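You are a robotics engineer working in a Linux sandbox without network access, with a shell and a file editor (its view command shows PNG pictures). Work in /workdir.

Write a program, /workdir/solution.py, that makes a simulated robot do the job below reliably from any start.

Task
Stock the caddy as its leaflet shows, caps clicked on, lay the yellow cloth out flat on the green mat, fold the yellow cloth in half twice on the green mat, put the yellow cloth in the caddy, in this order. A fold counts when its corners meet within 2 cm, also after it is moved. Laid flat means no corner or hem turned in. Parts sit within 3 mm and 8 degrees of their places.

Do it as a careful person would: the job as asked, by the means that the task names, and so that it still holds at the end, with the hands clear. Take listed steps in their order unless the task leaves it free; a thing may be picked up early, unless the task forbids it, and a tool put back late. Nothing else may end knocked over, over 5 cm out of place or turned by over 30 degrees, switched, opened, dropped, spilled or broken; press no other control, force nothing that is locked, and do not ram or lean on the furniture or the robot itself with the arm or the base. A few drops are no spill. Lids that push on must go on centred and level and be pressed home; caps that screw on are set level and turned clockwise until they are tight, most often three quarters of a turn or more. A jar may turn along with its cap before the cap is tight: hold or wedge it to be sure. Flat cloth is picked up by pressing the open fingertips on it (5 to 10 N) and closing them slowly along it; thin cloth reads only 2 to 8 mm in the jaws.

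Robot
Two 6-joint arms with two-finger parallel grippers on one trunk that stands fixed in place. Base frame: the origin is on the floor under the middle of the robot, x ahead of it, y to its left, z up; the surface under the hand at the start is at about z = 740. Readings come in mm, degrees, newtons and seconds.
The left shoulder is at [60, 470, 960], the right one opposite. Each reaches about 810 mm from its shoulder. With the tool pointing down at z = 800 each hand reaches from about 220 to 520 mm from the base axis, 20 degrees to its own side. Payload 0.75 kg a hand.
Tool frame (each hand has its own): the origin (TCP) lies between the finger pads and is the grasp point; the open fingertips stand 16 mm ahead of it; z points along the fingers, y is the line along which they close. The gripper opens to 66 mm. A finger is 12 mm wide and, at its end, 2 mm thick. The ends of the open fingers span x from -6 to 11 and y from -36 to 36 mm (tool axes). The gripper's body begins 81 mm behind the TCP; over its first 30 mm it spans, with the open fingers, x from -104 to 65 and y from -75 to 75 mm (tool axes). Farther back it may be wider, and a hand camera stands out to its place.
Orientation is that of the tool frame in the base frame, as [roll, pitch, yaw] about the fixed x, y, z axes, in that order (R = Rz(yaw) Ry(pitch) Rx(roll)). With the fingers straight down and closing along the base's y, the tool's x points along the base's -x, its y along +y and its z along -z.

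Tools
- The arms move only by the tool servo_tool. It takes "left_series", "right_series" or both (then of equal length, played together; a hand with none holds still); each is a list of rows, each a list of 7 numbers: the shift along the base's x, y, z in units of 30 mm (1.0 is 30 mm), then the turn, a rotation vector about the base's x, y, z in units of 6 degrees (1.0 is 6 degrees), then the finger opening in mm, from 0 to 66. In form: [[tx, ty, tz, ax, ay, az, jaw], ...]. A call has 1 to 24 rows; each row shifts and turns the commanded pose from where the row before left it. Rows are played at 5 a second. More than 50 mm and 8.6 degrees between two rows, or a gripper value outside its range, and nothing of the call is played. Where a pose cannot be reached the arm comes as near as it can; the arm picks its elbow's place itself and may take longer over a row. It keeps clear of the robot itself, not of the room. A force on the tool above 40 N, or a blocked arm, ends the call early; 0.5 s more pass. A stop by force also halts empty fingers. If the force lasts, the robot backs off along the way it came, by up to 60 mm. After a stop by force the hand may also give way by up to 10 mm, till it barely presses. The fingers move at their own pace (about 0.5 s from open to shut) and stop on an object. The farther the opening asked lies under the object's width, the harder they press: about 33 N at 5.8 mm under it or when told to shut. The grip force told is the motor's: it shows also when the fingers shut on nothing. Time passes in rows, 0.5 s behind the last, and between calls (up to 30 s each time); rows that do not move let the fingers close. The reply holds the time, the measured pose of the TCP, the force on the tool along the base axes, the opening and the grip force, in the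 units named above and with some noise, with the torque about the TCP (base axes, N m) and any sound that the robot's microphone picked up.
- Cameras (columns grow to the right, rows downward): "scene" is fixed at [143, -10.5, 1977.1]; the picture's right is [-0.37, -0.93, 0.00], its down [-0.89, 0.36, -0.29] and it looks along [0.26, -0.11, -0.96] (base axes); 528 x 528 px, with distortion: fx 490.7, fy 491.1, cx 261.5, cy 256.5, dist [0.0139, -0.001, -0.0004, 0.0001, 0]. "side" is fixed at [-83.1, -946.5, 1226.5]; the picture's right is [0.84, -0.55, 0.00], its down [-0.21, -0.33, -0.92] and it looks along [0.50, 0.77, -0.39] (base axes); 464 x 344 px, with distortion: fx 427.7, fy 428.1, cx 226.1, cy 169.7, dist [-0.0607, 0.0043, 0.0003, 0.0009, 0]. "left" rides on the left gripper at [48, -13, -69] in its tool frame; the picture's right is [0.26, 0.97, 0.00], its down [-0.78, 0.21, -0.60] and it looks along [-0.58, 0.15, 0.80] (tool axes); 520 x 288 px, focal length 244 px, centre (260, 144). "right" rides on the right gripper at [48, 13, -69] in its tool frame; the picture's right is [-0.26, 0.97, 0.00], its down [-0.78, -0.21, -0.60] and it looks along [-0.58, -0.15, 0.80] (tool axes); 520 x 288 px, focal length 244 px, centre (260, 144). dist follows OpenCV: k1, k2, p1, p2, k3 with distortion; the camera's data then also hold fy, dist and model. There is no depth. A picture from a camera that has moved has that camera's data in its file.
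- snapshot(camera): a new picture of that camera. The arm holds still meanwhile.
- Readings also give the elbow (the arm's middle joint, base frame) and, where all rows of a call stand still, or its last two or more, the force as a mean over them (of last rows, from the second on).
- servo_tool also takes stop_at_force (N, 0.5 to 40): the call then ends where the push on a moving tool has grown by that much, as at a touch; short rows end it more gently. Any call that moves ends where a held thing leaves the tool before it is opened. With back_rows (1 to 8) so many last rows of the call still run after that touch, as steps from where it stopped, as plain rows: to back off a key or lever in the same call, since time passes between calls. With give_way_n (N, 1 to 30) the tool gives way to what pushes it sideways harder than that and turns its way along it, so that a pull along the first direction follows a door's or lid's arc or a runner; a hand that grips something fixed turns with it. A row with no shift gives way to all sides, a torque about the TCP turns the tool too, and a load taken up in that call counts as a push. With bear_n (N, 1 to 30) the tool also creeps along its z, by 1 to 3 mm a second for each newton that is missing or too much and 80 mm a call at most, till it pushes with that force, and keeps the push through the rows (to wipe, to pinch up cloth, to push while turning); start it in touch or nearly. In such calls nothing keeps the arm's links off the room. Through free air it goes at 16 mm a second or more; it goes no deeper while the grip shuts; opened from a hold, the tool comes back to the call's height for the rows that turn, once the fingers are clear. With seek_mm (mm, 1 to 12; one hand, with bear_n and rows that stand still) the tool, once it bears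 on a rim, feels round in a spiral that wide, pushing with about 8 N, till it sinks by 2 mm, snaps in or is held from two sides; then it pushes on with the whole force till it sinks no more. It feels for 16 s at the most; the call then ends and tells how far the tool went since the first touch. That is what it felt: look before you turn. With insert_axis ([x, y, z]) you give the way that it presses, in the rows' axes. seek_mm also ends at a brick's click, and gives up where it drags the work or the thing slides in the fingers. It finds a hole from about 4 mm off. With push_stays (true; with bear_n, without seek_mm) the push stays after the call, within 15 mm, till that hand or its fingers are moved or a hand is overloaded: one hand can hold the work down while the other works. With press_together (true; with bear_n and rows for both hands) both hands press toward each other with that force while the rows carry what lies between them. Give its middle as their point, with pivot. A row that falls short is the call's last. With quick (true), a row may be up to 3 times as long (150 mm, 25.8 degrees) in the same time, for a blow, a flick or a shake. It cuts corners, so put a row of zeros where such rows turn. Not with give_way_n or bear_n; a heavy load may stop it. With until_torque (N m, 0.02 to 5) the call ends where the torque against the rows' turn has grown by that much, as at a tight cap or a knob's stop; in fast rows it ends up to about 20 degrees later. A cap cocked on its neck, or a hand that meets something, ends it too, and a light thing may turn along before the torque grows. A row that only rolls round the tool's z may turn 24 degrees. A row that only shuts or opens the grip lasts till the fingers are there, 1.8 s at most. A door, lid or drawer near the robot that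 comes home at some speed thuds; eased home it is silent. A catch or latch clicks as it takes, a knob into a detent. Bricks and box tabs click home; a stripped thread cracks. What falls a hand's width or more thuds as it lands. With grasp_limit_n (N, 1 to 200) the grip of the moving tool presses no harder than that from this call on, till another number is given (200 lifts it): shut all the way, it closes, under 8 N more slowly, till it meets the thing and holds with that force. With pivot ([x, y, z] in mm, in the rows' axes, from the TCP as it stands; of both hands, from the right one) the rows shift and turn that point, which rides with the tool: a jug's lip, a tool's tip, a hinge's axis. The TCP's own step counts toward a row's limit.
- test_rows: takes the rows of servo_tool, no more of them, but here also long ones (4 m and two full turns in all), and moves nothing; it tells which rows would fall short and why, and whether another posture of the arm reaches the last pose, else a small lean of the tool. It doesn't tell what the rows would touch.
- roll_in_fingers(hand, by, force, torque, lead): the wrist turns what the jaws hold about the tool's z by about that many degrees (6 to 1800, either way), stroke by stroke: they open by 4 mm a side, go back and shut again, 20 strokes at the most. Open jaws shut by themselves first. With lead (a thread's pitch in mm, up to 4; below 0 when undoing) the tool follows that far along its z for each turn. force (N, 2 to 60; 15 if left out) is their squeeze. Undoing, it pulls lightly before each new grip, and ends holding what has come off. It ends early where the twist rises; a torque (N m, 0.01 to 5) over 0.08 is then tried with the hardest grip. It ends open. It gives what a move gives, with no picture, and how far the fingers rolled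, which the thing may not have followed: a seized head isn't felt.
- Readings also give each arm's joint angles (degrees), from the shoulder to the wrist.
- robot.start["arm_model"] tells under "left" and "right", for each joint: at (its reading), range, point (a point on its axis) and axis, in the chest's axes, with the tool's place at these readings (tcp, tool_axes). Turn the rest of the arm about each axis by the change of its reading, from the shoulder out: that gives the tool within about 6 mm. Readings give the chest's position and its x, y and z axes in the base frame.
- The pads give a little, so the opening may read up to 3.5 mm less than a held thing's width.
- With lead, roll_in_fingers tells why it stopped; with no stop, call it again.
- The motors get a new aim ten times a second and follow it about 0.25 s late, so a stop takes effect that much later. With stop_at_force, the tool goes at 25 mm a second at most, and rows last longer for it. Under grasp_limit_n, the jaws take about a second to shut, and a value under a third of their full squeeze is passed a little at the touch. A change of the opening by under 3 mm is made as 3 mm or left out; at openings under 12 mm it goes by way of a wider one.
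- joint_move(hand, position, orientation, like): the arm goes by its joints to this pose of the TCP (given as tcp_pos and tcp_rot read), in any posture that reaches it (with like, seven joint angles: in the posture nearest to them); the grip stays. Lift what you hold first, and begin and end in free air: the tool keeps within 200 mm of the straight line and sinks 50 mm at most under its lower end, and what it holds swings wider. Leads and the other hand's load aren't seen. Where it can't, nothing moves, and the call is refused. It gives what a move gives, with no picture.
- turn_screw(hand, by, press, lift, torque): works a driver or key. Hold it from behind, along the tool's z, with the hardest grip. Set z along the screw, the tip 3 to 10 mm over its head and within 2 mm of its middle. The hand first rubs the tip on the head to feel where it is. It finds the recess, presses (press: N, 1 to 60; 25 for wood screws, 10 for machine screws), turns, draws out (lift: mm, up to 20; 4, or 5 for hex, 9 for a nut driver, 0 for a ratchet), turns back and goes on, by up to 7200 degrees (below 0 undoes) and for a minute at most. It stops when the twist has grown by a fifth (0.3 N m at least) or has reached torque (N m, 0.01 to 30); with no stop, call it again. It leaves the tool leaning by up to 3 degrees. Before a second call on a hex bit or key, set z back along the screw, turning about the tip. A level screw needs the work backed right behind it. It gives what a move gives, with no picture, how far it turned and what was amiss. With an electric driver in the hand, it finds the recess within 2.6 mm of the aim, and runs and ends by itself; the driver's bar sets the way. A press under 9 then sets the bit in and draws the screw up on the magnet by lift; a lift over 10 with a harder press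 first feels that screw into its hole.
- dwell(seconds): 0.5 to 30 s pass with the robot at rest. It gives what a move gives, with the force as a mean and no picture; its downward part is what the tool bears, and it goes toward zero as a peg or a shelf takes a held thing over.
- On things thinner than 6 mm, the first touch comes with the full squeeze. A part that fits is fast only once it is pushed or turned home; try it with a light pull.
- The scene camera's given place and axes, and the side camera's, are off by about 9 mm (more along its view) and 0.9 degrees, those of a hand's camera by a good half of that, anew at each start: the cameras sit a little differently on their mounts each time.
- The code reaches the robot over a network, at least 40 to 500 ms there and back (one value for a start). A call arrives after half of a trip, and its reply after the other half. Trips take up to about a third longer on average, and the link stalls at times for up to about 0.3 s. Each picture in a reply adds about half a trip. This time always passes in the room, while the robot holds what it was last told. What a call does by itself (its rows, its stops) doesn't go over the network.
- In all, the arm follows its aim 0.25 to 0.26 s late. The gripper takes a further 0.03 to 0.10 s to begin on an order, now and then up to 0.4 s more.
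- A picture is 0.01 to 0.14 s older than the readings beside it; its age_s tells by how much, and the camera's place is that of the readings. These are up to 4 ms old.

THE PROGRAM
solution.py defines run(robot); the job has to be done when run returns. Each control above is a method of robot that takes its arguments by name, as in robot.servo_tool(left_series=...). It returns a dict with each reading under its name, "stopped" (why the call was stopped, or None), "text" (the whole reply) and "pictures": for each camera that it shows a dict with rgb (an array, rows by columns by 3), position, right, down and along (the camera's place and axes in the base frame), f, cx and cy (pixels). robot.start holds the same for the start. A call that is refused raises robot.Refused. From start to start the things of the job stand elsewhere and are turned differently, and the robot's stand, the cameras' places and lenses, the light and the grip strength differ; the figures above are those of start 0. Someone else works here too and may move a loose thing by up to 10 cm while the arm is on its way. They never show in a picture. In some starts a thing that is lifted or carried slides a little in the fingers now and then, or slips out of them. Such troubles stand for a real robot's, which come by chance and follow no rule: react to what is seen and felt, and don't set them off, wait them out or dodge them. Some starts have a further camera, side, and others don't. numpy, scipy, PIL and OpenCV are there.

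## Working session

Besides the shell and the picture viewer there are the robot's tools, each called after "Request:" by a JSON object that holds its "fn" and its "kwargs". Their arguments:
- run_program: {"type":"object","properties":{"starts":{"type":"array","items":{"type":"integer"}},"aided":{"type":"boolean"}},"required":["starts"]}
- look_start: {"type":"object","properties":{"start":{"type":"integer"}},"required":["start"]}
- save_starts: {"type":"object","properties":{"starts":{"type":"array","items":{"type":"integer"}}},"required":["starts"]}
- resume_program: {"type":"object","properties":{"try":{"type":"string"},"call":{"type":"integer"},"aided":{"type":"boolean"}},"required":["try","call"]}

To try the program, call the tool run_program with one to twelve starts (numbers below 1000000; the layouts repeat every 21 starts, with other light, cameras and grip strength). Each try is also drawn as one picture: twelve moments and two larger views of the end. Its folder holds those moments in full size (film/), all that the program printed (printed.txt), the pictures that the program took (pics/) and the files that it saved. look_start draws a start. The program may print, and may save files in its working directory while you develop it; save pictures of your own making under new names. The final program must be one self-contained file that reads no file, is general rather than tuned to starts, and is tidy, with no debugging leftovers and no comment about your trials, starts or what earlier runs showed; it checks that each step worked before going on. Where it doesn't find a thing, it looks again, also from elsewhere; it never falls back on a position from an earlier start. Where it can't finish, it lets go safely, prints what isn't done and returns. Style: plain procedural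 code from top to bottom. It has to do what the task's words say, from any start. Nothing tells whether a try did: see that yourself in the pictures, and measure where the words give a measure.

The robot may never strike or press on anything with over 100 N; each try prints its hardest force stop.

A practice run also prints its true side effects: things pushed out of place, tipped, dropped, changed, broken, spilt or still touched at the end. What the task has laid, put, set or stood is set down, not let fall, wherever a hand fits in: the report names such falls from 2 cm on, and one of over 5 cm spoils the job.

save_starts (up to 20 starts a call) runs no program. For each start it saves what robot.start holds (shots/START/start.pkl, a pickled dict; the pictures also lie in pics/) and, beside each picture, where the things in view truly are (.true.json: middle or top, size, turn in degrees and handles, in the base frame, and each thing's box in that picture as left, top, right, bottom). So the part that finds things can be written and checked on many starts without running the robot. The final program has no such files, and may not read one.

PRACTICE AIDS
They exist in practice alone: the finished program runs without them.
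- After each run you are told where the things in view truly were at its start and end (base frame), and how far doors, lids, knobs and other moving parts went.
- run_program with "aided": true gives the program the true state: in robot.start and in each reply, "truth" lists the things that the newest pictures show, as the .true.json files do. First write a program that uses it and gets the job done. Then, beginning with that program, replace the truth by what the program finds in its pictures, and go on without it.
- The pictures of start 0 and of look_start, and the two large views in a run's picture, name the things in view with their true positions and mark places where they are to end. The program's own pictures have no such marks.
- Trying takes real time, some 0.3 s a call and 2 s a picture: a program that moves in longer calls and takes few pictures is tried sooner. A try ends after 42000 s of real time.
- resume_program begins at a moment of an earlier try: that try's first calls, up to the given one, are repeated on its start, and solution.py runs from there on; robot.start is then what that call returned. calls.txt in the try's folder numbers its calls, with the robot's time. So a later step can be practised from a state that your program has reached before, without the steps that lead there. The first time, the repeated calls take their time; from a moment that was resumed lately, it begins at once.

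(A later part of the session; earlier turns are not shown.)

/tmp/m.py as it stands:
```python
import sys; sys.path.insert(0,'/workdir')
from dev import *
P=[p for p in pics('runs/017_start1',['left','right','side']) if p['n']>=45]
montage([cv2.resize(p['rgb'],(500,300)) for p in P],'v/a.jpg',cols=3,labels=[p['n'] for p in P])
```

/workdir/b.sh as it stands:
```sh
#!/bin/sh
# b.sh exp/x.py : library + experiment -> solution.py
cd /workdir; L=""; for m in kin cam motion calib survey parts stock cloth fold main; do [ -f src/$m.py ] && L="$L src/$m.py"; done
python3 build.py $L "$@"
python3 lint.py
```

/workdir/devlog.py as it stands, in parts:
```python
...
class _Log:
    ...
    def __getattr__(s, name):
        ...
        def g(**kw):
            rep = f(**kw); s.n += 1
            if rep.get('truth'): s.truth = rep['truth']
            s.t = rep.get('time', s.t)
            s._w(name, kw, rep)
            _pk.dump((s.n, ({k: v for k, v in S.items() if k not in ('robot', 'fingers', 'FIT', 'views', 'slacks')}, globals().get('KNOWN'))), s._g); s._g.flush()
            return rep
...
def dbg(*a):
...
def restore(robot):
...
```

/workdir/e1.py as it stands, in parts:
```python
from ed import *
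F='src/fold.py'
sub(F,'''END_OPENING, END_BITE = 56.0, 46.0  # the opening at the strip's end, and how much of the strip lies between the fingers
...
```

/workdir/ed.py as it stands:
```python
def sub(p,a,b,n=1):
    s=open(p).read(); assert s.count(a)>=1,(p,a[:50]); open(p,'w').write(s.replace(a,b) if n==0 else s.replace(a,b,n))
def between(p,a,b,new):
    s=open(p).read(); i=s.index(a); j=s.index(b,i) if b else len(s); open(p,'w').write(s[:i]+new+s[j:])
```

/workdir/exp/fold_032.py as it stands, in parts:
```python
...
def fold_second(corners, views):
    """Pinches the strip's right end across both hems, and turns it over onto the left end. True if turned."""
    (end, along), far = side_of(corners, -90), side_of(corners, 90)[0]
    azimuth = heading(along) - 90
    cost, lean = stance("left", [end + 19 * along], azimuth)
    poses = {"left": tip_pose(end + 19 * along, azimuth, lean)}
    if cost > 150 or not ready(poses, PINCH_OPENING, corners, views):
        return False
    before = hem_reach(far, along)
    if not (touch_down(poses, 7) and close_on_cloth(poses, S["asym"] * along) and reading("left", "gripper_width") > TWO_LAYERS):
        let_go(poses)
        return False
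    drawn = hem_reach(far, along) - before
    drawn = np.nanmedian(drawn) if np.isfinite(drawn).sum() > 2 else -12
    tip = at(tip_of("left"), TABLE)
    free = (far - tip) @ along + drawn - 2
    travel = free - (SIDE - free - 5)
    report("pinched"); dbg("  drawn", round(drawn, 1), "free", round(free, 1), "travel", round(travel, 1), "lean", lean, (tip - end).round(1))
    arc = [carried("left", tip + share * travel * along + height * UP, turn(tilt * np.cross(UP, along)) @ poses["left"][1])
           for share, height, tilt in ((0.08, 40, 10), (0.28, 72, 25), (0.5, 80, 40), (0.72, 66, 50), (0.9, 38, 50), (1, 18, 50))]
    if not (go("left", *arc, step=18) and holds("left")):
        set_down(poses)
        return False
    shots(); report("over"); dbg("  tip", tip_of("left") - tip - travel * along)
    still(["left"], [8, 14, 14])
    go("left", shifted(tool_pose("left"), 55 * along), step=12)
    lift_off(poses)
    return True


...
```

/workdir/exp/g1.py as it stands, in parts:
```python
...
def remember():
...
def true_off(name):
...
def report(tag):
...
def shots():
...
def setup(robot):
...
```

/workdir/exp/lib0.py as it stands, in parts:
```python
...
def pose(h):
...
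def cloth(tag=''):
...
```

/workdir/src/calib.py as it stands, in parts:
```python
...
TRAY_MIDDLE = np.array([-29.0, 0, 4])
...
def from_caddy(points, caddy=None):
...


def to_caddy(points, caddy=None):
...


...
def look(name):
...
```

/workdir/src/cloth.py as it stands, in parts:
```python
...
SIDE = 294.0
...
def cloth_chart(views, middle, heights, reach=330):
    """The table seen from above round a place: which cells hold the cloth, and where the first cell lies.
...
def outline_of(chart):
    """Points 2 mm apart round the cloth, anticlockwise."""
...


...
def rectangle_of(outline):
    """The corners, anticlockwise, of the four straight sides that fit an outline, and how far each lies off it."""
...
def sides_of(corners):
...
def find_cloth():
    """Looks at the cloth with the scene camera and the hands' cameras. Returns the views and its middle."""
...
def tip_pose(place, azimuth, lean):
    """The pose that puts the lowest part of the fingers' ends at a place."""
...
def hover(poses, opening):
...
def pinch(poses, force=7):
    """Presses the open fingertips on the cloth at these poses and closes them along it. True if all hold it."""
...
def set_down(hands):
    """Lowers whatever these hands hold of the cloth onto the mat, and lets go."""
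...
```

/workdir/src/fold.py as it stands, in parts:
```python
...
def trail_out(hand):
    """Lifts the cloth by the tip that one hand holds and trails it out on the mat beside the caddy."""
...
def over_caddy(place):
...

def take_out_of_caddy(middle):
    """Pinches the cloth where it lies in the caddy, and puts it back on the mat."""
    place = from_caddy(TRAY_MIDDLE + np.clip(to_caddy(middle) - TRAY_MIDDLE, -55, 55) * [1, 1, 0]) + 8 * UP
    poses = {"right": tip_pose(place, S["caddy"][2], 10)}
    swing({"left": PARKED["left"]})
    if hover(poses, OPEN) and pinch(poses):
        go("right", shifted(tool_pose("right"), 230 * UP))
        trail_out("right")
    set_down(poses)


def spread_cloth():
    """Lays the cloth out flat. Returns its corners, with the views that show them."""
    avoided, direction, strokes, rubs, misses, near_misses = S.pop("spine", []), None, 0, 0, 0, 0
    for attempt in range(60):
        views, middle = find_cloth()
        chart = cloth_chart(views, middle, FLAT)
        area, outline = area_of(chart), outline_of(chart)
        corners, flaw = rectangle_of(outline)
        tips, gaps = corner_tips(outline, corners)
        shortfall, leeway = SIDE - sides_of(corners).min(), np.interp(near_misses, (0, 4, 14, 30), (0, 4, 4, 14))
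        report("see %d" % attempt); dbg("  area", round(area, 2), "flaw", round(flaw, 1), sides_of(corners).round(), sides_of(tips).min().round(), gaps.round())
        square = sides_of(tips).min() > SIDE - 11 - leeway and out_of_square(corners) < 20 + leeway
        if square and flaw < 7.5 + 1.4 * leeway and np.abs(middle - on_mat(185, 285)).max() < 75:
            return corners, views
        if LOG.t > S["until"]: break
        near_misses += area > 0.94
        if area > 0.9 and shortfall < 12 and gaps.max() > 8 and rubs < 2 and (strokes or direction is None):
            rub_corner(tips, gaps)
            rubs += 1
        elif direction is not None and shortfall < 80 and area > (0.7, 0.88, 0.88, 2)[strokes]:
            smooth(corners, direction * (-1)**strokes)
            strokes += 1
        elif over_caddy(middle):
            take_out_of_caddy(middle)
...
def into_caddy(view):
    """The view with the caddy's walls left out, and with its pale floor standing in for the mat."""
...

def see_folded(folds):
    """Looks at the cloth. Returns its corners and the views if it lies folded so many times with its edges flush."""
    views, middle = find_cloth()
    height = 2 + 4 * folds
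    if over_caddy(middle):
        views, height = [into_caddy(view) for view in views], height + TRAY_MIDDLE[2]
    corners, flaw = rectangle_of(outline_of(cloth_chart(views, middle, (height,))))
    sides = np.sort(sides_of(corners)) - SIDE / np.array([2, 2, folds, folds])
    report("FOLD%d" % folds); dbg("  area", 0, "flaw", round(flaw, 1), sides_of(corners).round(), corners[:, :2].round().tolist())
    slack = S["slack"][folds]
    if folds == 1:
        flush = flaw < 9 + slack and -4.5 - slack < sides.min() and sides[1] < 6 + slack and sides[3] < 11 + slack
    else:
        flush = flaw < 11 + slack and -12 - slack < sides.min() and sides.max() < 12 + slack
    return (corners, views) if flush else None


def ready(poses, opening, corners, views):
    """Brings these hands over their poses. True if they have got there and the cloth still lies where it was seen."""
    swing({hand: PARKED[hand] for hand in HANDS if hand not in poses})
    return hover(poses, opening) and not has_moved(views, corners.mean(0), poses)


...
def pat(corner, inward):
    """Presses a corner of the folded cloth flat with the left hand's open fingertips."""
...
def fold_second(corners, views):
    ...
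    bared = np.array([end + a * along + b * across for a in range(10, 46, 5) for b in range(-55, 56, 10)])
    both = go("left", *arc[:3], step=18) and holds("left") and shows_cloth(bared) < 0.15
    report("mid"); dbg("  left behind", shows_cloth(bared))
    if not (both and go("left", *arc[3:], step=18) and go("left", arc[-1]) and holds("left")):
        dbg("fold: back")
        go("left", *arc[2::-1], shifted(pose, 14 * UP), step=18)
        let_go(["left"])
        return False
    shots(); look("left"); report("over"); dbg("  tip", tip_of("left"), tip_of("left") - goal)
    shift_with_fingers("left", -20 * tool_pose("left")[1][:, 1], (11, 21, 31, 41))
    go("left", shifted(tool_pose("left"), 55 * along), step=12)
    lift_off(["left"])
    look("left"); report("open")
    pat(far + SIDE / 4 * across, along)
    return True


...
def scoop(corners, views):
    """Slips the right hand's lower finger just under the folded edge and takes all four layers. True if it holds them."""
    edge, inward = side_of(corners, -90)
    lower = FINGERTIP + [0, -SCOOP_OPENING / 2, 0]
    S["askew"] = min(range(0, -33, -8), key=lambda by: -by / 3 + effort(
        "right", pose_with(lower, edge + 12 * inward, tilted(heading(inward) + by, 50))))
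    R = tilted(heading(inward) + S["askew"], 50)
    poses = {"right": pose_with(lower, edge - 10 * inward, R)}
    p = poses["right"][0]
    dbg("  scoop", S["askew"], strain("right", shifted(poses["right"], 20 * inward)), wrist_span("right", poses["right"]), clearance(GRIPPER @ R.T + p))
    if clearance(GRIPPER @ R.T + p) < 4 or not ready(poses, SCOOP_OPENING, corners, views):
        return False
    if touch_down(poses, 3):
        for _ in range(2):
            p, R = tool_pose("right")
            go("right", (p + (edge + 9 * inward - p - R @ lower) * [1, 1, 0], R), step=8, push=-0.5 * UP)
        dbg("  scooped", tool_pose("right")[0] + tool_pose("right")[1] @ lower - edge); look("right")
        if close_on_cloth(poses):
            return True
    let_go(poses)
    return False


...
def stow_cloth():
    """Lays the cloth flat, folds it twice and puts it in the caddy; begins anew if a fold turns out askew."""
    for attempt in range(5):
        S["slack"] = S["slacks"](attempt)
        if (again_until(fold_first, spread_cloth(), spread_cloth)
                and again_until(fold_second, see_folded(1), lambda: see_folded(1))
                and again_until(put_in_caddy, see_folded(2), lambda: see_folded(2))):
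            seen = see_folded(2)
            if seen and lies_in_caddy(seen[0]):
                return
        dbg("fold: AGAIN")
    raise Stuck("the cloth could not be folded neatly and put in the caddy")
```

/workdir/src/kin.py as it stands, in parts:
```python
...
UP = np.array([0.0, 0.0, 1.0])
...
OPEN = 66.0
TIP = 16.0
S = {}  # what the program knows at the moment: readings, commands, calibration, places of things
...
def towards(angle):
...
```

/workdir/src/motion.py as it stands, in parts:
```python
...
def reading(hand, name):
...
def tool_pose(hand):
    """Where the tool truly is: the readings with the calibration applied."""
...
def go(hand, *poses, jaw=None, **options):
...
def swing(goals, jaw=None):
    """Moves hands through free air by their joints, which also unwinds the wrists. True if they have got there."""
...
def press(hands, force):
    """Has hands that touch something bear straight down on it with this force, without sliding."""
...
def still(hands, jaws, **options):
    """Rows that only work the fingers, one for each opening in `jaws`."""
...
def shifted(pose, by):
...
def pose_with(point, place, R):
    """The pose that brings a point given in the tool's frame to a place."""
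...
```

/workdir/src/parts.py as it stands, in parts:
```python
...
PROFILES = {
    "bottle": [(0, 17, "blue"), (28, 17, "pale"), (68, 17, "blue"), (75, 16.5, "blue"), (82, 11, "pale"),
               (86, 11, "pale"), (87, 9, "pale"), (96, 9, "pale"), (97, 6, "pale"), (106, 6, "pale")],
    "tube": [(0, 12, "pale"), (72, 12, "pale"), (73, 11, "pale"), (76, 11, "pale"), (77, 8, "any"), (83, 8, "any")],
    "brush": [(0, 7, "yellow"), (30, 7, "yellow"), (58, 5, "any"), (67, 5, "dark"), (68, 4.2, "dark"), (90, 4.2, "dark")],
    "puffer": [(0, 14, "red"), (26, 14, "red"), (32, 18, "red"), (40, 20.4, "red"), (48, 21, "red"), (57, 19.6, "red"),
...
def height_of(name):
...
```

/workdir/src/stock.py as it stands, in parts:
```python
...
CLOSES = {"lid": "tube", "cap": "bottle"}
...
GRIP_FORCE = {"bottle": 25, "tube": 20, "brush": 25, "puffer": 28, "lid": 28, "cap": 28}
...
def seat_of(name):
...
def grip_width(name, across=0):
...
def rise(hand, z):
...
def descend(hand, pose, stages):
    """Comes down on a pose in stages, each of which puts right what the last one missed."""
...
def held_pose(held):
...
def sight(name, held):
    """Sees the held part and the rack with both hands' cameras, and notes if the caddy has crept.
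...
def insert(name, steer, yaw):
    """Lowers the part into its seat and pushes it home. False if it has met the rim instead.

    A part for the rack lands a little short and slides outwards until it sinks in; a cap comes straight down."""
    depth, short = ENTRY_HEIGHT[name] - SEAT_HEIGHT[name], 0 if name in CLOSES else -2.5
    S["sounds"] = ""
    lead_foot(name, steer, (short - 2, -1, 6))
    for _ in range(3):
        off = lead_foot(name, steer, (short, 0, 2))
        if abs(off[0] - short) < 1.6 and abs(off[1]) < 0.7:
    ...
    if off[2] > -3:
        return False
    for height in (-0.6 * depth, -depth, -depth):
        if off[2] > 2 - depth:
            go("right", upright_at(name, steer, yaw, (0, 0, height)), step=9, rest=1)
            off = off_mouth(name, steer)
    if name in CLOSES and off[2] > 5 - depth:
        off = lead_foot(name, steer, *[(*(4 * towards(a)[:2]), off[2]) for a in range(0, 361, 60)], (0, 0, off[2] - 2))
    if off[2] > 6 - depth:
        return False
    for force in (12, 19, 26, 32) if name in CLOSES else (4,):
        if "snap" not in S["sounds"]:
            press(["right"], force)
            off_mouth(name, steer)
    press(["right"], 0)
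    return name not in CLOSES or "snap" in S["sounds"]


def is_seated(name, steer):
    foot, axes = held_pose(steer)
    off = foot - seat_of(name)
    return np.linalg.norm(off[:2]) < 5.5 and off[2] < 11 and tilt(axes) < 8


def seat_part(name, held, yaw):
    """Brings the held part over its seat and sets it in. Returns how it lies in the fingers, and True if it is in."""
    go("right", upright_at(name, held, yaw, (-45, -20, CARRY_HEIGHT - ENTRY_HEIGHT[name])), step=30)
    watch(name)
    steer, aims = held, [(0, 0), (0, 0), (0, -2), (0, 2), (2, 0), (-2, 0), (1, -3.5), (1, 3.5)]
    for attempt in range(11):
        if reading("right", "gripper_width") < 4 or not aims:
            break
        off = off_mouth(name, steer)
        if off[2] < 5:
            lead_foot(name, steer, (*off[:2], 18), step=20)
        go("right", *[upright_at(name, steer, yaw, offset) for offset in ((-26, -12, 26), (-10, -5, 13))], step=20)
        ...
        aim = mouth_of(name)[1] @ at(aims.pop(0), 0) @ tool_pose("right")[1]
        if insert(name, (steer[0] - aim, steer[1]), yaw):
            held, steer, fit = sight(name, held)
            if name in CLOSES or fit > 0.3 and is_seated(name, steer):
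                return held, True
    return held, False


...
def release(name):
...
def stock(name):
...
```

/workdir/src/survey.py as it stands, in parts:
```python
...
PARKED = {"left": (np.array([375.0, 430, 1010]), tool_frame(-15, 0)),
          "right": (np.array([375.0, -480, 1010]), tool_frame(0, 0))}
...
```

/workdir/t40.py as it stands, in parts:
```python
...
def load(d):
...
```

```bash
cd /workdir && python3 - <<'E'
import re
for st in (25,41):
    L=open(f'runs/032_start{st}/dbg.txt').read().split('\n')
    i=[k for k,l in enumerate(L) if 'AGAIN' in l][0]
    for l in L[i-8:i+30]: print(l[:200])
    print()
E
```

```text
[528 789s]   scooped [ 3.5 21.6 -0.2]
[531 801s] pinch [('right', array([343.9, 136.2, 757.2]), 5.7)]
[532 801s]   caddy [4. 4. 0.] 0.88
[535 804s] hang [[512, 9, 749], [535, -129, 759], [514, 11, 741], [527, -10, 741]] 0.23 849.0 [65.8, 5.5]
[538 808s] laid [[533, -183, 760], [566, -325, 745], [537, -176, 745], [548, -198, 745]] 0.28 808.0 [65.8, 5.5]
[538 808s]   tip [-28.7 -56.5  36.1]
[546 818s] FOLD2 [[533, -183, 761], [569, -325, 745], [536, -176, 745], [548, -198, 745]] 0.3 793.0 [65.8, 66.0]
[546 818s]   area 0 flaw 11.3 [155. 185. 142. 170.] [[405.0, -354.0], [560.0, -357.0], [542.0, -173.0], [400.0, -183.0]]
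[546 818s] fold: AGAIN
[551 824s] see 0 [[533, -183, 761], [569, -325, 745], [536, -176, 745], [548, -198, 745]] 0.3 793.0 [65.8, 66.0]
[551 824s]   area 0.32 flaw 8.1 [157. 188. 146. 171.]
[559 842s] pinch [('right', array([ 480.8, -269.9,  747.7]), 0.0)]
[568 852s] see 1 [[533, -183, 760], [569, -325, 745], [536, -176, 745], [548, -198, 745]] 0.3 793.0 [65.8, 65.5]
[568 852s]   area 0.32 flaw 7.3 [158. 187. 146. 172.]
[576 870s] pinch [('right', array([ 479.8, -269.2,  746.1]), 0.0)]
[585 880s] see 2 [[531, -183, 760], [569, -325, 745], [534, -176, 745], [546, -199, 745]] 0.3 793.0 [65.8, 65.8]
[585 880s]   area 0.32 flaw 8.0 [162. 187. 145. 173.]
[593 897s] pinch [('right', array([ 477.3, -271.7,  746. ]), 0.0)]
[602 907s] see 3 [[530, -183, 760], [569, -324, 745], [534, -175, 745], [546, -199, 745]] 0.3 793.0 [65.8, 65.5]
[602 907s]   area 0.32 flaw 8.0 [163. 188. 145. 172.]
[610 934s] pinch [('right', array([ 474.9, -271.6,  745.2]), 3.4)]
[622 959s] see 4 [[411, 33, 748], [488, -48, 741], [483, -121, 741], [445, -16, 748]] 0.24 800.0 [65.8, 66.0]
[622 959s]   area 0.24 flaw 30.5 [145. 171. 152. 132.]
[622 959s]   hem 260 None
[622 959s]   grips [('left', array([414.,   3.]), -50)]
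[625 966s] lost 0
[631 977s] pinch [('left', array([404.4,  -5.3, 742.5]), 8.1)]
[641 993s] see 5 [[483, 304, 749], [458, 27, 756], [400, -78, 741], [443, 112, 741]] 0.3 772.0 [65.8, 66.0]
[641 993s]   area 0.31 flaw 49.4 [ 90. 368.  88. 383.]
[641 993s]   hem 145 (np.False_, [])
[641 993s]   grips [('left', array([497., 265.]), -157), ('right', array([399.,  38.]), 53)]
[644 997s] lost 0
[650 1008s] pinch [('left', array([495.7, 261.4, 739.9]), 2.1), ('right', array([402. ,  38.4, 741.4]), 7.0)]
[653 1015s] stretched 1 254
[662 1030s] see 6 [[283, 177, 743], [336, -92, 753], [312, -208, 741], [415, -16, 759]] 0.41 772.0 [66.0, 66.0]
[662 1030s]   area 0.41 flaw 76.4 [130. 315. 159. 373.]
[662 1030s]   hem 260 None
[662 1030s]   grips [('left', array([ 325., -176.]), -50)]

[463 783s]   scooped [ 7.5 11.7  4.2]
[466 790s] pinch [('right', array([367.2, 206.2, 761.4]), 3.2)]
[467 790s]   caddy [4. 4. 0.] 0.88
[470 795s] hang [[525, -81, 741], [519, -54, 757], [521, -26, 756], [520, -85, 746]] 0.21 831.0 [65.9, 3.5]
[473 800s] laid [[555, -275, 745], [557, -173, 759], [552, -165, 770], [535, -269, 748]] 0.3 791.0 [65.9, 3.2]
[473 800s]   tip [-26.4 -55.8  36.1]
[481 811s] FOLD2 [[556, -273, 745], [557, -173, 759], [552, -165, 770], [535, -268, 748]] 0.31 782.0 [65.9, 65.9]
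[481 811s]   area 0 flaw 12.9 [147. 214. 149. 197.] [[400.0, -351.0], [545.0, -369.0], [559.0, -156.0], [410.0, -155.0]]
[481 811s] fold: AGAIN
[486 820s] see 0 [[556, -273, 745], [557, -173, 759], [552, -165, 770], [535, -268, 748]] 0.31 782.0 [65.9, 65.9]
[486 820s]   area 0.36 flaw 12.1 [150. 206. 151. 198.]
[494 844s] pinch [('right', array([ 483.8, -265.4,  749.2]), 5.7)]
[506 867s] see 1 [[437, -5, 782], [389, 10, 744], [416, 6, 741], [422, -6, 797]] 0.14 808.0 [65.9, 65.9]
[506 867s]   area 0.13 flaw 17.8 [ 90. 155.  75. 120.]
[506 867s]   hem 260 None
[506 867s]   grips [('left', array([415., -19.]), -53)]
[509 874s] lost 0
[515 887s] pinch [('left', array([423.4, -14.3, 744.2]), 12.2)]
[525 909s] see 2 [[497, 271, 751], [455, 289, 741], [454, 264, 741], [500, 270, 757]] 0.16 795.0 [65.9, 65.9]
[525 909s]   area 0.15 flaw 14.9 [119. 111. 112. 128.]
[525 909s]   hem 260 None
[525 909s]   grips [('left', array([447., 197.]), -39)]
[528 917s] lost 0
[534 929s] pinch [('left', array([451.9, 197.6, 742.4]), 19.4)]
[544 948s] see 3 [[500, 55, 745], [437, 248, 741], [456, 168, 744], [489, 87, 745]] 0.27 790.0 [65.9, 65.9]
[544 948s]   area 0.27 flaw 41.5 [140. 210. 123. 188.]
[544 948s]   hem 260 None
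[544 948s]   grips [('left', array([420., 149.]), -46)]
[547 956s] lost 0
[553 968s] pinch [('left', array([416.7, 142.8, 741.6]), 8.1)]
[563 986s] see 4 [[508, 181, 747], [484, 45, 777], [400, 36, 751], [459, 193, 777]] 0.36 778.0 [65.9, 65.9]
[563 986s]   area 0.35 flaw 45.7 [149. 193. 160. 271.]
[563 986s]   hem 116 (np.False_, ['right'])
[563 986s]   grips [('left', array([511., 257.]), -119), ('right', array([401.,  75.]), 16)]
[566 991s] lost 0
[571 1000s] STOP stopped in row 1 (left hand): the held thing left the tool; the commanded pose is now the measured one []
[572 1004s] pinch [('left', array([512.6, 257.7, 743.3]), 3.0), ('right', array([402.1,  76.4, 747.6]), 3.5)]
[581 1025s] slid [('right', array([ -4. ,  11.7, -11.6]))]
```

```bash
cd /workdir && cat sh.py; python3 t53.py 2>&1 | tail -60
```

```text
import sys,re
# compact view of a dbg.txt: sh.py run start [from call] [to call]
f=open(f'/workdir/runs/{sys.argv[1]}_start{sys.argv[2]}/dbg.txt').read();a=int(sys.argv[3]) if len(sys.argv)>3 else 0;b=int(sys.argv[4]) if len(sys.argv)>4 else 1e9
f=re.sub(r'\n(?!\[\d+ \d+s\])',' ',f);out='';last=None
for l in f.split('\n'):
    m=re.match(r'\[(\d+) (\d+)s\] (.*)',l)
    if not m or not a<=int(m[1])<=b: continue
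    t=re.sub(r'\s+',' ',m[3].replace('array','').replace('[ ','[')).strip()
    if t.startswith(('calib','seen','plans','first','off','width','caddy agrees')): continue
    if t.startswith('at '):
        g=re.match(r'at (\[.*?\]) \[.*, (.*?)\] ?(.*)',t)
        if g[1]!=last: out+=f' {g[1]}{float(g[2]):.0f}{g[3]}'
        last=g[1];continue
    t=re.sub(r'^sight \[.*?\] ','sight ',t);t=re.sub(r'second.*\] [0-9.]* (\d+ [-0-9]+ [-0-9.]+)$',r'plan \1',t)
    out+=f'\n{m[1]} {t[:200]}'
print(out)
start23 |lid -10:2 -11:12 -13:20* |lid |cap -5:4 -14:4 -20:4 -21:16 -22:22* |cap
start24 |lid -6:3 -8:2 -9:3 -11:11* |lid |cap -19:-1 -19:7 -19:14 -22:19 -24:22 -17:-4 -17:-4 |cap |cap -7:2 -10:0 -19:1 -20:13 -22:20 -23:24* |cap
start25 |lid -8:2 -10:4 -12:14* |lid |cap -8:3 -10:4 -19:4 -21:14* |cap
start29 |lid -10:3 -11:13 -12:16* |lid |cap -11:0 -20:5 -22:17* |cap
start30 |lid -8:4 -11:4 -12:16 -12:21 -14:24* |lid |cap -6:3 -12:0 -19:5 -20:16 -21:23* |cap
start31 |lid -8:-0 -10:3 -13:14* |lid |cap -6:1 -9:1 -20:4 -22:14* |cap
start32 |lid -6:2 -10:-0 -10:7 -11:11 -14:15 -17:18 -9:-2 -9:-2 |lid |lid |lid |lid |lid |lid |lid -9:2 -13:12 -23:14 -24:17 -28:20 -21:-3 -21:-3 |lid |lid -9:2 -24:8 -26:10 -29:14 -38:14 -17:-1 -17:-1 |lid |
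start33 |lid -6:-2 -6:-2 -7:1 -8:4 -10:3 -11:17 -12:22* |lid |cap -7:4 -10:-1 -20:4 -20:14 -22:23* |cap
start34 |lid -6:4 -7:1 -10:5 -12:15 -13:22* |lid |cap -8:3 -10:2 -21:6 -21:18 -22:19* |cap
start38 |lid -8:4 -10:-1 -11:6 -11:13 -12:17* |lid |cap -7:3 -7:-1 -20:6 -21:18* |cap
start39 |lid -6:4 -6:-0 -11:5 -11:18 -12:22* |lid |cap -8:-1 -9:1 -20:3 -21:17* |cap
start41 |lid -5:4 -9:3 -10:3 -11:16 -13:19* |lid |cap -6:3 -13:3 -19:4 -21:15* |cap
```

```bash
cd /workdir && awk '/DONE puffer/{f=1} f' runs/032_start32/dbg.txt | cut -c1-260 | head -70
```

```text
[184 268s] DONE puffer (array([0.5, 0.3]), 0.0, 0)
[187 272s] first lid [ 387.6 -375.1  -17.9] 0.93 0.97
[187 272s] plans [[13.5, 20.0, 91.1, 75.0, 24.6], [13.9, 20.0, 76.1, 75.0, 24.6]]
[191 278s] second [ 389.3 -377.1  -17.3] 1.0 [ 389.3 -377.1  -18. ] 0.83 20 91 75
[194 281s] off [ 0.6 -0.5 -0.3]
[195 283s] width 24.8 25.9
[199 291s] caddy agrees 1.53 1.5
[199 291s]    at [-45.8 -20.1  30.6] [-11.2, -5.8, -1.2] 
[203 294s] sight [ 0.   0.   0.1 -0.2 -1.3  0.3  0.   0.   0.1 -0.9  0.9  2.1  0.2  0.3  2.5 -0.2  0.3 -0.   0.2 -0.4] 0.9 [394, 143] [13, 33] lid EST [ -7.7 -10.   22.7] 0 TRUE (array([-7.5, -9.7]), 23.0, 0)
[203 294s]    at [-11.8  -4.5  11.7] [-17.2, -8.5, -0.2] 
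[203 294s]    at [-11.8  -4.5  11.7] [-17.2, -8.5, -0.2] 
[204 298s]    at [-1.  -1.1  5.7] [-19.5, -9.8, -0.6] 
[204 298s]    at [-1.  -1.1  5.7] [-19.5, -9.8, -0.6] 
[205 299s]    at [ 0.8 -0.9  2.1] [-17.6, -9.3, 0.0] 
[205 299s]    at [ 0.8 -0.9  2.1] [-17.6, -9.3, 0.0] 
[206 300s]    at [-1.   1.3 -0.6] [17.6, 8.3, 1.9] 
[206 300s]    at [-1.   1.3 -0.6] [17.6, 8.3, 1.9] 
[207 302s]    at [1.1 1.3 4.7] [-19.6, -10.5, 0.1] 
[207 302s]    at [1.1 1.3 4.7] [-19.6, -10.5, 0.1] 
[208 303s]    at [-0.6 -1.6 -6.5] [5.2, 2.2, 2.4] 
[209 304s]    at [-0.6  0.  -9.6] [19.8, 10.0, -0.1] 
[210 306s]    at [ -2.9  -0.3 -10.5] [3.6, 2.6, 7.2] 
[211 307s]    at [ -4.   -1.3 -11.2] [-2.8, -1.6, 11.4] 
[212 309s]    at [ -6.  -2. -14.] [-1.2, -0.3, 15.4] 
[213 310s]    at [ -6.6  -3.3 -17.3] [7.3, 4.0, 17.8] 
[214 312s]    at [-2.  -1.4 -9. ] [-9.4, -5.5, -1.9] 
[214 312s]    at [-2.  -1.4 -9. ] [-9.4, -5.5, -1.9] 
[215 313s]    at [ 1.9 -1.6 20.4] [-9.4, -4.1, -4.7] 
[219 316s] sight [ 0.1  0.   0.1 -0.  -1.6  0.3  0.   0.   0.  -0.7  1.2  1.9  1.2 -0.1  1.4  0.  -0.  -0.  -0.2 -0.3] 0.19 [399, 132] [11, 9] lid EST [-7.1 -9.1 24.1] 0 TRUE (array([-7.5, -6.7]), 34.0, 6)
[219 316s]    at [-10.8  -4.1  13.1] [-18.3, -8.3, -0.2] 
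[223 321s] sight [ 0.1  0.   0.1  0.  -1.9  0.3  0.  -0.   0.  -0.7  1.5  1.6 -0.1  0.1 -0.  -0.  -0.1  0.  -0.  -0.2] 0.21 [400, 119] [10, 9] lid EST [-6.6 -9.  23.4] 0 TRUE (array([-6.5, -7.7]), 33.0, 6)
[223 321s]    at [-10.3  -4.2  12.4] [-18.3, -7.8, -0.8] 
[227 326s] sight [ 0.1  0.   0.1 -0.1 -2.   0.3  0.  -0.   0.  -0.6  1.6  1.5  0.7  0.   0.7 -0.   0.  -0.  -0.  -0. ] 0.2 [411, 119] [10, 9] lid EST [-5.3 -9.5 23.6] 0 TRUE (array([-5.5, -7.7]), 34.0, 6)
[227 326s]    at [-9.5 -5.4 12.6] [-17.3, -8.1, -0.1] 
[231 331s] sight [ 0.   0.   0.1 -0.2 -2.   0.3  0.  -0.   0.  -0.7  1.6  1.3 -0.8 -0.   0.2  0.   0.  -0.   0.1 -0.1] 0.22 [421, 129] [11, 9] lid EST [-5.6 -9.8 24.1] 0 TRUE (array([-5.5, -8.7]), 35.0, 6)
[231 331s]    at [-10.   -5.5  13.1] [-17.6, -9.7, -0.7] 
[235 336s] sight [ 0.1  0.   0.1 -0.2 -2.   0.4  0.   0.   0.  -0.6  1.4  1.2  0.4 -0.   2.6  0.   0.4 -0.  -0.   0.2] 0.22 [408, 123] [18, 9] lid EST [-6.2 -7.  20.6] 0 TRUE (array([-6.5, -6.7]), 34.0, 6)
[235 336s]    at [-8.9 -2.8  9.6] [-14.5, -6.9, -0.9] 
[239 341s] sight [ 0.1  0.   0.1 -0.2 -2.1  0.6 -0.  -0.   0.  -0.6  1.6  1.2 -0.6  0.  -0.5  0.  -0.1  0.  -0.  -0.1] 0.26 [414, 125] [13, 8] lid EST [ -5.8 -10.1  24.1] 0 TRUE (array([-6.5, -9.7]), 37.0, 6)
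[239 341s]    at [-10.3  -5.5  13.1] [-14.5, -7.2, -0.1] 
[243 347s] sight [ 0.1  0.   0.1 -0.2 -2.   0.5  0.  -0.   0.  -0.7  1.4  1.4  0.6  0.  -0.6  0.  -0.   0.   0.1  0.2] 0.3 [412, 116] [13, 9] lid EST [ -5.1 -10.3  24.3] 0 TRUE (array([-5.5, -9.7]), 37.0, 6)
[243 347s]    at [-9.6 -6.1 13.3] [-17.5, -8.9, -1.3] 
[243 347s]    at [-9.6 -6.1 13.3] [-17.5, -8.9, -1.3] 
[244 351s]    at [-2.3 -2.2  5.2] [-15.4, -7.7, 0.2] 
[244 351s]    at [-2.3 -2.2  5.2] [-15.4, -7.7, 0.2] 
[245 352s]    at [-0.5  0.4  2.5] [-19.5, -10.1, -0.7] 
[245 352s]    at [-0.5  0.4  2.5] [-19.5, -10.1, -0.7] 
[246 353s]    at [-1.1  1.3 -9.3] [7.2, 2.9, 2.5] 
[247 355s]    at [ -2.9   0.7 -12.9] [15.0, 6.6, 11.8] 
[248 356s]    at [ -6.7  -1.  -23. ] [17.3, 8.9, 13.8] 
[249 358s]    at [ -7.3  -2.3 -23.6] [5.9, 2.9, 17.0] 
[250 359s]    at [ -9.1  -4.  -27.9] [15.6, 7.5, 20.2] 
[251 360s]    at [ -5.4  -0.8 -21.4] [-10.2, -5.5, -2.6] 
[251 360s]    at [ -5.4  -0.8 -21.4] [-10.2, -5.5, -2.6] 
[252 362s]    at [ 2.4 -1.2 31. ] [-4.8, -3.4, -4.2] 
[256 364s] sight [ 0.   0.1  0.1  0.1 -1.4  0.7  0.  -0.1 -0.1  0.2  1.5  1.   1.7  0.1  2.  -0.  -0.2  0.  -0.9 -0.3] 0.27 [417, 105] [13, 8] lid EST [-5.2 -9.2 23. ] 1 TRUE (array([-4.5, -4.7]), 45.0, 7)
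[256 364s]    at [-9.2 -5.1 12. ] [-17.9, -9.2, 0.6] 
[260 369s] sight [ 0.1  0.   0.1  0.2 -1.6  0.6  0.  -0.  -0.   0.4  1.9  0.5 -2.1  0.  -0.1  0.  -0.3 -0.  -0.2 -0.4] 0.29 [416, 118] [17, 9] lid EST [-5.5 -8.4 21.9] 0 TRUE (array([-5.5, -6.7]), 43.0, 6)
[260 369s]    at [-9.  -4.3 10.9] [-17.8, -8.2, 0.2] 
[260 369s]    at [-9.  -2.3 10.9] [-17.8, -8.2, 0.2] 
[261 373s]    at [-2.4 -1.3  7.7] [-19.0, -10.1, 0.2] 
[261 373s]    at [-2.4 -1.3  7.7] [-19.0, -10.1, 0.2] 
[262 374s]    at [0.8 0.2 1.6] [-15.2, -7.4, -0.8] 
[262 374s]    at [0.8 0.2 1.6] [-15.2, -7.4, -0.8] 
[263 376s]    at [-0.8  0.9 -9.2] [8.0, 4.3, 2.5] 
[264 378s]    at [ -6.7  -1.3 -24.3] [15.6, 7.8, 7.9] 
[265 379s]    at [ -8.3  -2.2 -26.3] [10.8, 4.8, 9.5] 
[266 380s]    at [ -9.7  -3.5 -29.3] [11.9, 4.5, 14.1] 
[267 382s]    at [-14.5  -4.  -38.3] [2.1, 0.4, 13.8] 
[268 384s]    at [ -4.4  -0.6 -16.9] [-12.1, -5.8, -1.3] 
```

```bash
cd /workdir && cat > t54.py <<'E'
import sys,re,glob,ast,numpy as np
for r in sys.argv[1:]:
  for d in sorted(glob.glob(f'runs/{r}_start*')):
    L=open(d+'/dbg.txt').read().split('\n');prev=None
    for i,l in enumerate(L):
        m=re.match(r'\[(\d+) \d+s\] (FOLD[12]) (\[\[.*?\]\]) ([\d.]+) ([\d.]+)',l)
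        if m:
            c=np.array(ast.literal_eval(m[3]));f=np.array(ast.literal_eval('[['+L[i+1].split('[[')[1]))
            k=f[np.argmax(f.sum(1))]
            if m[2]=='FOLD1': prev=k
            elif prev is not None:
                print(d[5:],'measure',(k-prev).round(),'true',int(max(np.linalg.norm(a-b) for a in c for b in c)),np.ptp(c,axis=0)); prev=None
E
python3 t54.py 050
```

```text
050_start1 measure [1. 9.] true 24 [ 6 24  7]
050_start10 measure [-2. 10.] true 12 [ 7 11  5]
050_start11 measure [-3. 18.] true 22 [ 4 21  9]
050_start15 measure [-4. 23.] true 24 [12 24 12]
050_start17 measure [-4. 25.] true 35 [22 31  5]
050_start19 measure [-4. 19.] true 24 [12 21  7]
050_start2 measure [-3. 17.] true 22 [ 3 22  7]
050_start3 measure [-6.  6.] true 22 [21  5  6]
050_start5 measure [-4. 11.] true 42 [ 3 42  5]
050_start6 measure [-2. 16.] true 19 [ 3 19  7]
050_start7 measure [-3. 15.] true 15 [ 6 11 10]
050_start9 measure [-2. 13.] true 19 [ 4 19  5]
```

```bash
cd /workdir && cp -r src src_050 && python3 - <<'E'
from ed import *
F='src/fold.py'; K='src/stock.py'
sub(F,'''        if LOG.t > S["until"]: break\n''','''        if LOG.t > S["until"]: break  # dev\n''')
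between(F,'def see_folded(folds):','def ready(','''def overshoot(corners):
    """How far the second fold, if it has just been made, has carried the upper corners past the lower ones."""
    if "lower corner" not in S:
        return 0
    corner, along = S.pop("lower corner")
    return (corner - corners[np.linalg.norm(corners - corner, axis=1).argmin()]) @ along


def see_folded(folds):
    """Looks at the cloth. Returns its corners and the views if it lies folded so many times with its edges flush."""
    views, middle = find_cloth()
    height = 2 + 4 * folds
    if over_caddy(middle):
        views, height = [into_caddy(view) for view in views], height + TRAY_MIDDLE[2]
    corners, flaw = rectangle_of(outline_of(cloth_chart(views, middle, (height,))))
    sides = np.sort(sides_of(corners)) - SIDE / np.array([2, 2, folds, folds])
    if folds == 1:
        excess = flaw - 10.5, -8 - sides.min(), sides[1] - 9, sides[3] - 14
    else:
        excess = flaw - 14, -13 - sides.min(), sides.max() - 16, overshoot(corners) - 14.5
    report("FOLD%d" % folds); dbg("  area", 0, "flaw", round(flaw, 1), sides_of(corners).round(), corners[:, :2].round().tolist(), np.round(excess))
    return (corners, views) if max(excess) < S["leeway"] else None


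''')
sub(F,'''    pat(far + SIDE / 4 * across, along)
''','''    S["lower corner"], S["spine"] = (max(corners, key=lambda corner: corner @ (across - along)), along), []
    pat(far + SIDE / 4 * across, along)
''')
sub(F,'''    for attempt in range(5):
        S["slack"] = S["slacks"](attempt)
''','''    for leeway in (0, 1, 2, 4, 8, 16):
        S["leeway"] = leeway
''')
between(F,'def take_out_of_caddy(','def spread_cloth(','''def take_out_of_caddy(middle, attempt):
    """Pinches the cloth where it lies in the caddy, at another place with each attempt, and puts it back on the mat."""
    place = to_caddy(middle) + 60 * towards(90 + 137 * attempt)
    place = from_caddy(TRAY_MIDDLE + np.clip(place - TRAY_MIDDLE, -45, 45) * [1, 1, 0]) + 8 * UP
    poses = {"right": tip_pose(place, S["caddy"][2], 10)}
    swing({"left": PARKED["left"]})
    if hover(poses, OPEN) and pinch(poses, 10):
        go("right", shifted(tool_pose("right"), 230 * UP))
        trail_out("right")
    set_down(poses)


''')
sub(F,'take_out_of_caddy(middle)\n        else','take_out_of_caddy(middle, attempt)\n        else')
sub(F,'''        dbg("  scooped", tool_pose("right")[0] + tool_pose("right")[1] @ lower - edge); look("right")''','''        dbg("  scooped", tool_pose("right")[0] + tool_pose("right")[1] @ lower - edge)''')
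sub(F,'''    shots(); look("left"); report("over")''','''    shots(); report("over")''')
sub(F,'''    look("left"); report("open")\n''','''    shots(); report("open")\n''')
# stocking
sub(K,'''    """Lowers the part into its seat and pushes it home. False if it has met the rim instead.''','''    """Lowers the part into its seat until it bears there. False if it has met the rim instead.''')
between(K,'''    if off[2] > 6 - depth:
        return False
    for force in''','def is_seated(','''    return off[2] < 6 - depth and press(["right"], 4)


def press_until_snap(travel):
    """Bears down harder and harder until something snaps, or the tool has sunk so far without it. True if it has snapped."""
    lowest = tool_pose("right")[0][2] - travel
    for force in (12, 19, 26, 32):
        if "snap" not in S["sounds"] and tool_pose("right")[0][2] > lowest and force < S["most"](travel):
            press(["right"], force)
            dbg("   press", force, round(tool_pose("right")[0][2] - lowest - travel, 1), reading("right", "contact_force"), S["sounds"], true_off(S["name"]))
    press(["right"], 0)
    return "snap" in S["sounds"]


def click_on(name, held):
    """Presses home a cap or lid that sits on its neck: as it is held, and if it slides in the grip, with the fingertips.

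    True if it has snapped on; otherwise it is taken again."""
    grip, top = tool_pose("right"), held_pose(held)[0] + height_of(name) * UP
    S["name"] = name  # dev
    if press_until_snap(4):
        return True
    release(name)
    still(["right"], [0])
    if descend("right", pose_with(np.array([9, 0, TIP]), top, grip[1]), (20, 9, 1)) and press_until_snap(9):
        return True
    go("right", shifted(tool_pose("right"), 25 * UP))
    still(["right"], [grip_width(name) + 16])
    descend("right", grip, (30, 12, 0))
    still(["right"], [0], grasp_limit_n=GRIP_FORCE[name])
    return False


''')
sub(K,'''        if insert(name, (steer[0] - aim, steer[1]), yaw):
            held, steer, fit = sight(name, held)
            if name in CLOSES or fit > 0.3 and is_seated(name, steer):
                return held, True
''','''        if not insert(name, (steer[0] - aim, steer[1]), yaw):
            continue
        if name in CLOSES:
            seated = click_on(name, held)
        else:
            press(["right"], 0)
            held, steer, fit = sight(name, held)
            seated = fit > 0.3 and is_seated(name, steer)
        if seated:
            return held, True
''')
E
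cat > exp/g2.py <<'E'
def run(robot):
    setup(robot)
    k=int(robot.start['left_tcp_pos'][0]*10)%2
    S.update(until=1900); S['most']=lambda travel: 5 if k and travel<5 else 99; print('top press',k)
    for name in PROFILES:
        try: stock(name)
        except Stuck as e: print(e)
        dbg("DONE", name, true_off(name))
    rise("right", 930); print('stocked',S['seated'])
    try: stow_cloth(); print('stowed')
    except Stuck as e: print(e)
    swing(PARKED,OPEN); shots(); report('END')
E
sed -i "s/'views', 'slacks')/'views', 'slacks', 'most')/" devlog.py
cat > exp/f20.py <<'E'
def run(robot):
    restore(robot); remember(); S['most']=lambda travel: 5 if travel<5 else 99
    name='lid'
    held=(np.array([4.,0,8])+tool_pose('right')[1].T@(-10*UP), tool_pose('right')[1].T)
    print(true_off(name), held_pose(held)[0]-seat_of(name))
    press(['right'],4)
    print(click_on(name,held)); look('left'); look('right'); print(true_off(name))
    release(name); S['seated'].append(name); S['feet'].pop(name,None); swing({'left':PARKED['left']})
    stock('cap'); look('right'); print(true_off('cap'))
E
./b.sh exp/g1.py exp/f20.py --resume 032_start32 209; sed -n '205,212p' runs/032_start32/calls.txt
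```

```text
duplicates []
205 299.2 s servo_tool
206 300.4 s servo_tool
207 301.6 s servo_tool
208 303.3 s servo_tool
209 304.5 s servo_tool
210 305.9 s servo_tool
211 307.3 s servo_tool
212 308.6 s servo_tool
```

Request:
{"fn": "resume_program", "kwargs": {"try": "032_start32", "call": 209, "aided": true}}

```text
start 32: the program ran to its end; ended at 387 s after 59 calls; force stops 0; side effects: none; picture: runs/051_start32/film.png
truly, at the start (base frame, mm): blue spray bottle middle [450.0, 74.0, 793.0], turned 150.0 degrees; swab tube middle [314.0, -292.0, 781.0], turned -127.0 degrees; yellow dusting brush middle [338.0, -154.0, 785.0], turned -86.0 degrees; red air puffer middle [304.0, -84.0, 796.0], turned 10.0 degrees; orange spray cap middle [395.0, -321.0, 752.0], turned 42.0 degrees; green swab lid middle [393.0, -373.0, 748.0], turned -87.0 degrees; yellow cloth middle [474.0, 16.0, 760.0], its own corners [[421.0, 87.0, 741.0], [416.0, -20.0, 741.0], [573.0, -9.0, 741.0], [467.0, 85.0, 751.0]], 26% lying open; green mat top [574.0, 115.0, 740.0], turned -90.0 degrees; caddy top [471.0, -160.0, 744.0], turned -90.0 degrees; white cleaning caddy middle [500.0, -160.0, 754.0], turned -90.0 degrees; brass thumb nut middle [357.0, -470.0, 750.0], turned -90.0 degrees; caddy leaflet middle [775.0, -113.0, 873.0], turned -90.0 degrees; finned aluminium block middle [447.0, -498.0, 757.0], turned -86.0 degrees; burnt processor middle [262.0, -483.0, 755.0], turned -90.0 degrees; pink chip rest middle [262.0, -483.0, 746.0], turned -90.0 degrees; brass thumb nut middle [357.0, -526.0, 750.0], turned -90.0 degrees
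truly, at the end (base frame, mm): blue spray bottle middle [602.0, -89.0, 797.0], turned 124.0 degrees; swab tube middle [603.0, -138.0, 785.0], turned -57.0 degrees; yellow dusting brush middle [602.0, -180.0, 789.0], turned -88.0 degrees; red air puffer middle [602.0, -227.0, 800.0], turned -3.0 degrees; orange spray cap middle [602.0, -89.0, 842.0], turned 135.0 degrees; green swab lid middle [603.0, -137.0, 825.0], turned -104.0 degrees; yellow cloth middle [475.0, 18.0, 760.0], its own corners [[420.0, 88.0, 741.0], [415.0, -20.0, 741.0], [573.0, -9.0, 741.0], [463.0, 81.0, 750.0]], 27% lying open; green mat top [574.0, 115.0, 740.0], turned -90.0 degrees; caddy top [471.0, -160.0, 744.0], turned -90.0 degrees; white cleaning caddy middle [500.0, -160.0, 754.0], turned -90.0 degrees; caddy leaflet middle [775.0, -113.0, 873.0], turned -90.0 degrees
[0 0s] (array([-0.5,  0.3]), 2.0, 1) [ 0.4 -2.3  0.4]
[16 324s] False
[18 324s] (array([1.5, 1.3]), 1.0, 0)
[59 386s] (array([0.5, 1.5]), 0.0, 0)
```

```bash
cd /workdir && grep -v "   at\|sight" runs/051_start32/dbg.txt | cut -c1-220; python3 - <<'E'
import pickle
f=open('/workdir/runs/051_start32/log.pkl','rb')
while True:
    try: n,name,kw,rep=pickle.load(f)
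    except EOFError: break
    if name=='servo_tool' and n<=17: print(n,rep['right_tcp_pos'],rep['right_contact_force'],rep['right_gripper_width'],rep['stopped'],[ (k,v) for k,v in rep.items() if 'sound' in k or 'heard' in k],[(t['centre'],t.get('tilt')) for t in rep.get('truth') or [] if 'lid' in t['name']])
E
```

```text
[9 316s]    press 12 -9.4 [1.7, 0.9, 9.3]  (array([0.5, 1.3]), 1.0, 3)
[24 335s] first cap [ 389.3 -323.   -37.6] 0.93 1.0
[24 335s] plans [[11.7, 32.0, -65.9, 30.0, 22.0], [11.7, 32.0, 114.1, 30.0, 22.0]]
[28 341s] second [ 389.5 -319.6  -36.4] 1.0 [ 390.1 -321.9  -42. ] 0.76 32 -66 30
[31 345s] off [-1.8 -1.7 -1. ]
[32 347s] width 20.5 26.1
[36 356s] caddy agrees 1.43 1.5
[54 379s]    press 12 -1.8 [9.5, 6.7, 15.5] snap (array([-0.5,  1.5]), 0.0, 1)
1 [599.9, -139.3, 840.3] [1.1, -0.2, 1.4] 24.8 None [] [([600.0, -139.0, 826.0], 1)]
2 [599.7, -140.0, 841.0] [5.8, 3.1, -1.9] 24.8 None [] [([600.0, -140.0, 826.0], 1)]
3 [600.8, -139.5, 840.8] [17.7, 8.1, -1.0] 36.6 None [] [([603.0, -138.0, 825.0], 0)]
4 [600.8, -138.4, 879.1] [-0.2, 1.3, -5.7] 36.6 None [] [([603.0, -138.0, 825.0], 0)]
5 [601.3, -138.3, 881.0] [0.7, 0.0, -5.0] 0.0 None [] [([603.0, -138.0, 825.0], 0)]
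6 [599.8, -138.3, 872.0] [24.9, 12.4, -1.8] 0.0 None [] [([603.0, -138.0, 825.0], 0)]
7 [599.5, -136.9, 862.0] [14.6, 6.9, 0.9] 0.0 None [] [([603.0, -138.0, 825.0], 0)]
8 [599.2, -136.6, 863.3] [-18.0, -7.7, -1.4] 0.0 None [] [([603.0, -138.0, 825.0], 0)]
9 [596.2, -136.4, 853.8] [1.7, 0.9, 9.3] 0.0 None [] [([602.0, -137.0, 825.0], 3)]
10 [598.4, -135.8, 858.2] [1.4, -0.3, 0.9] 0.0 None [] [([602.0, -137.0, 825.0], 0)]
11 [601.4, -134.3, 886.9] [-4.5, -2.8, -3.7] 0.0 None [] [([602.0, -137.0, 825.0], 0)]
12 [602.7, -134.0, 885.5] [25.4, 12.7, -1.3] 39.9 None [] [([602.0, -137.0, 825.0], 0)]
13 [596.3, -139.5, 866.3] [23.9, 11.7, -1.7] 39.9 None [] [([602.0, -137.0, 825.0], 0)]
14 [597.7, -139.8, 856.4] [9.8, 5.3, 0.9] 39.9 None [] [([602.0, -137.0, 825.0], 0)]
15 [602.2, -139.7, 851.7] [-0.8, 0.2, 3.6] 39.9 None [] [([602.0, -137.0, 825.0], 0)]
16 [601.9, -140.4, 846.2] [0.6, 0.2, 0.2] 24.8 None [] [([603.0, -137.0, 826.0], 0)]
```

```bash
cd /workdir && python3 - <<'E'
from ed import *
K='src/stock.py'
between(K,'def press_until_snap(','def is_seated(','''def press_until_snap(pose):
    """Bears down harder and harder until something snaps, or the tool sinks well below a pose. True if it has snapped."""
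    for force in (12, 19, 26, 32):
        if S["jaw"]["right"] == 0 and reading("right", "gripper_width") > 9 and S["top press"]: break  # dev
        if "snap" not in S["sounds"] and tool_pose("right")[0][2] > pose[0][2] - 4:
            press(["right"], force)
            dbg("   press", force, tool_pose("right")[0] - pose[0], reading("right", "contact_force"), S["sounds"], true_off(S["name"]))
    press(["right"], 0)
    return "snap" in S["sounds"]


def click_on(name, held):
    """Presses home a cap or lid that sits on its neck: as it is held, and if it slides in the grip, with the fingertips.

    True if it has snapped on; otherwise it is taken again."""
    grip = tool_pose("right")
    on_top = pose_with(np.array([9, 0, TIP]), held_pose(held)[0] + (height_of(name) - 4) * UP, grip[1])
    S["name"] = name  # dev
    if press_until_snap(grip):
        return True
    release(name)
    still(["right"], [0])
    if descend("right", on_top, (22, 5)) and press_until_snap(on_top):
        return True
    go("right", shifted(tool_pose("right"), 25 * UP))
    still(["right"], [grip_width(name) + 16])
    descend("right", grip, (22, 0))
    still(["right"], [0], grasp_limit_n=GRIP_FORCE[name])
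    return False


''')
sub('exp/g2.py',"S['most']=lambda travel: 5 if k and travel<5 else 99","S['top press']=k")
sub('exp/f20.py',"S['most']=lambda travel: 5 if travel<5 else 99","S['top press']=1")
E
./b.sh exp/g1.py exp/f20.py --resume 032_start32 209
```

```text
duplicates []
```

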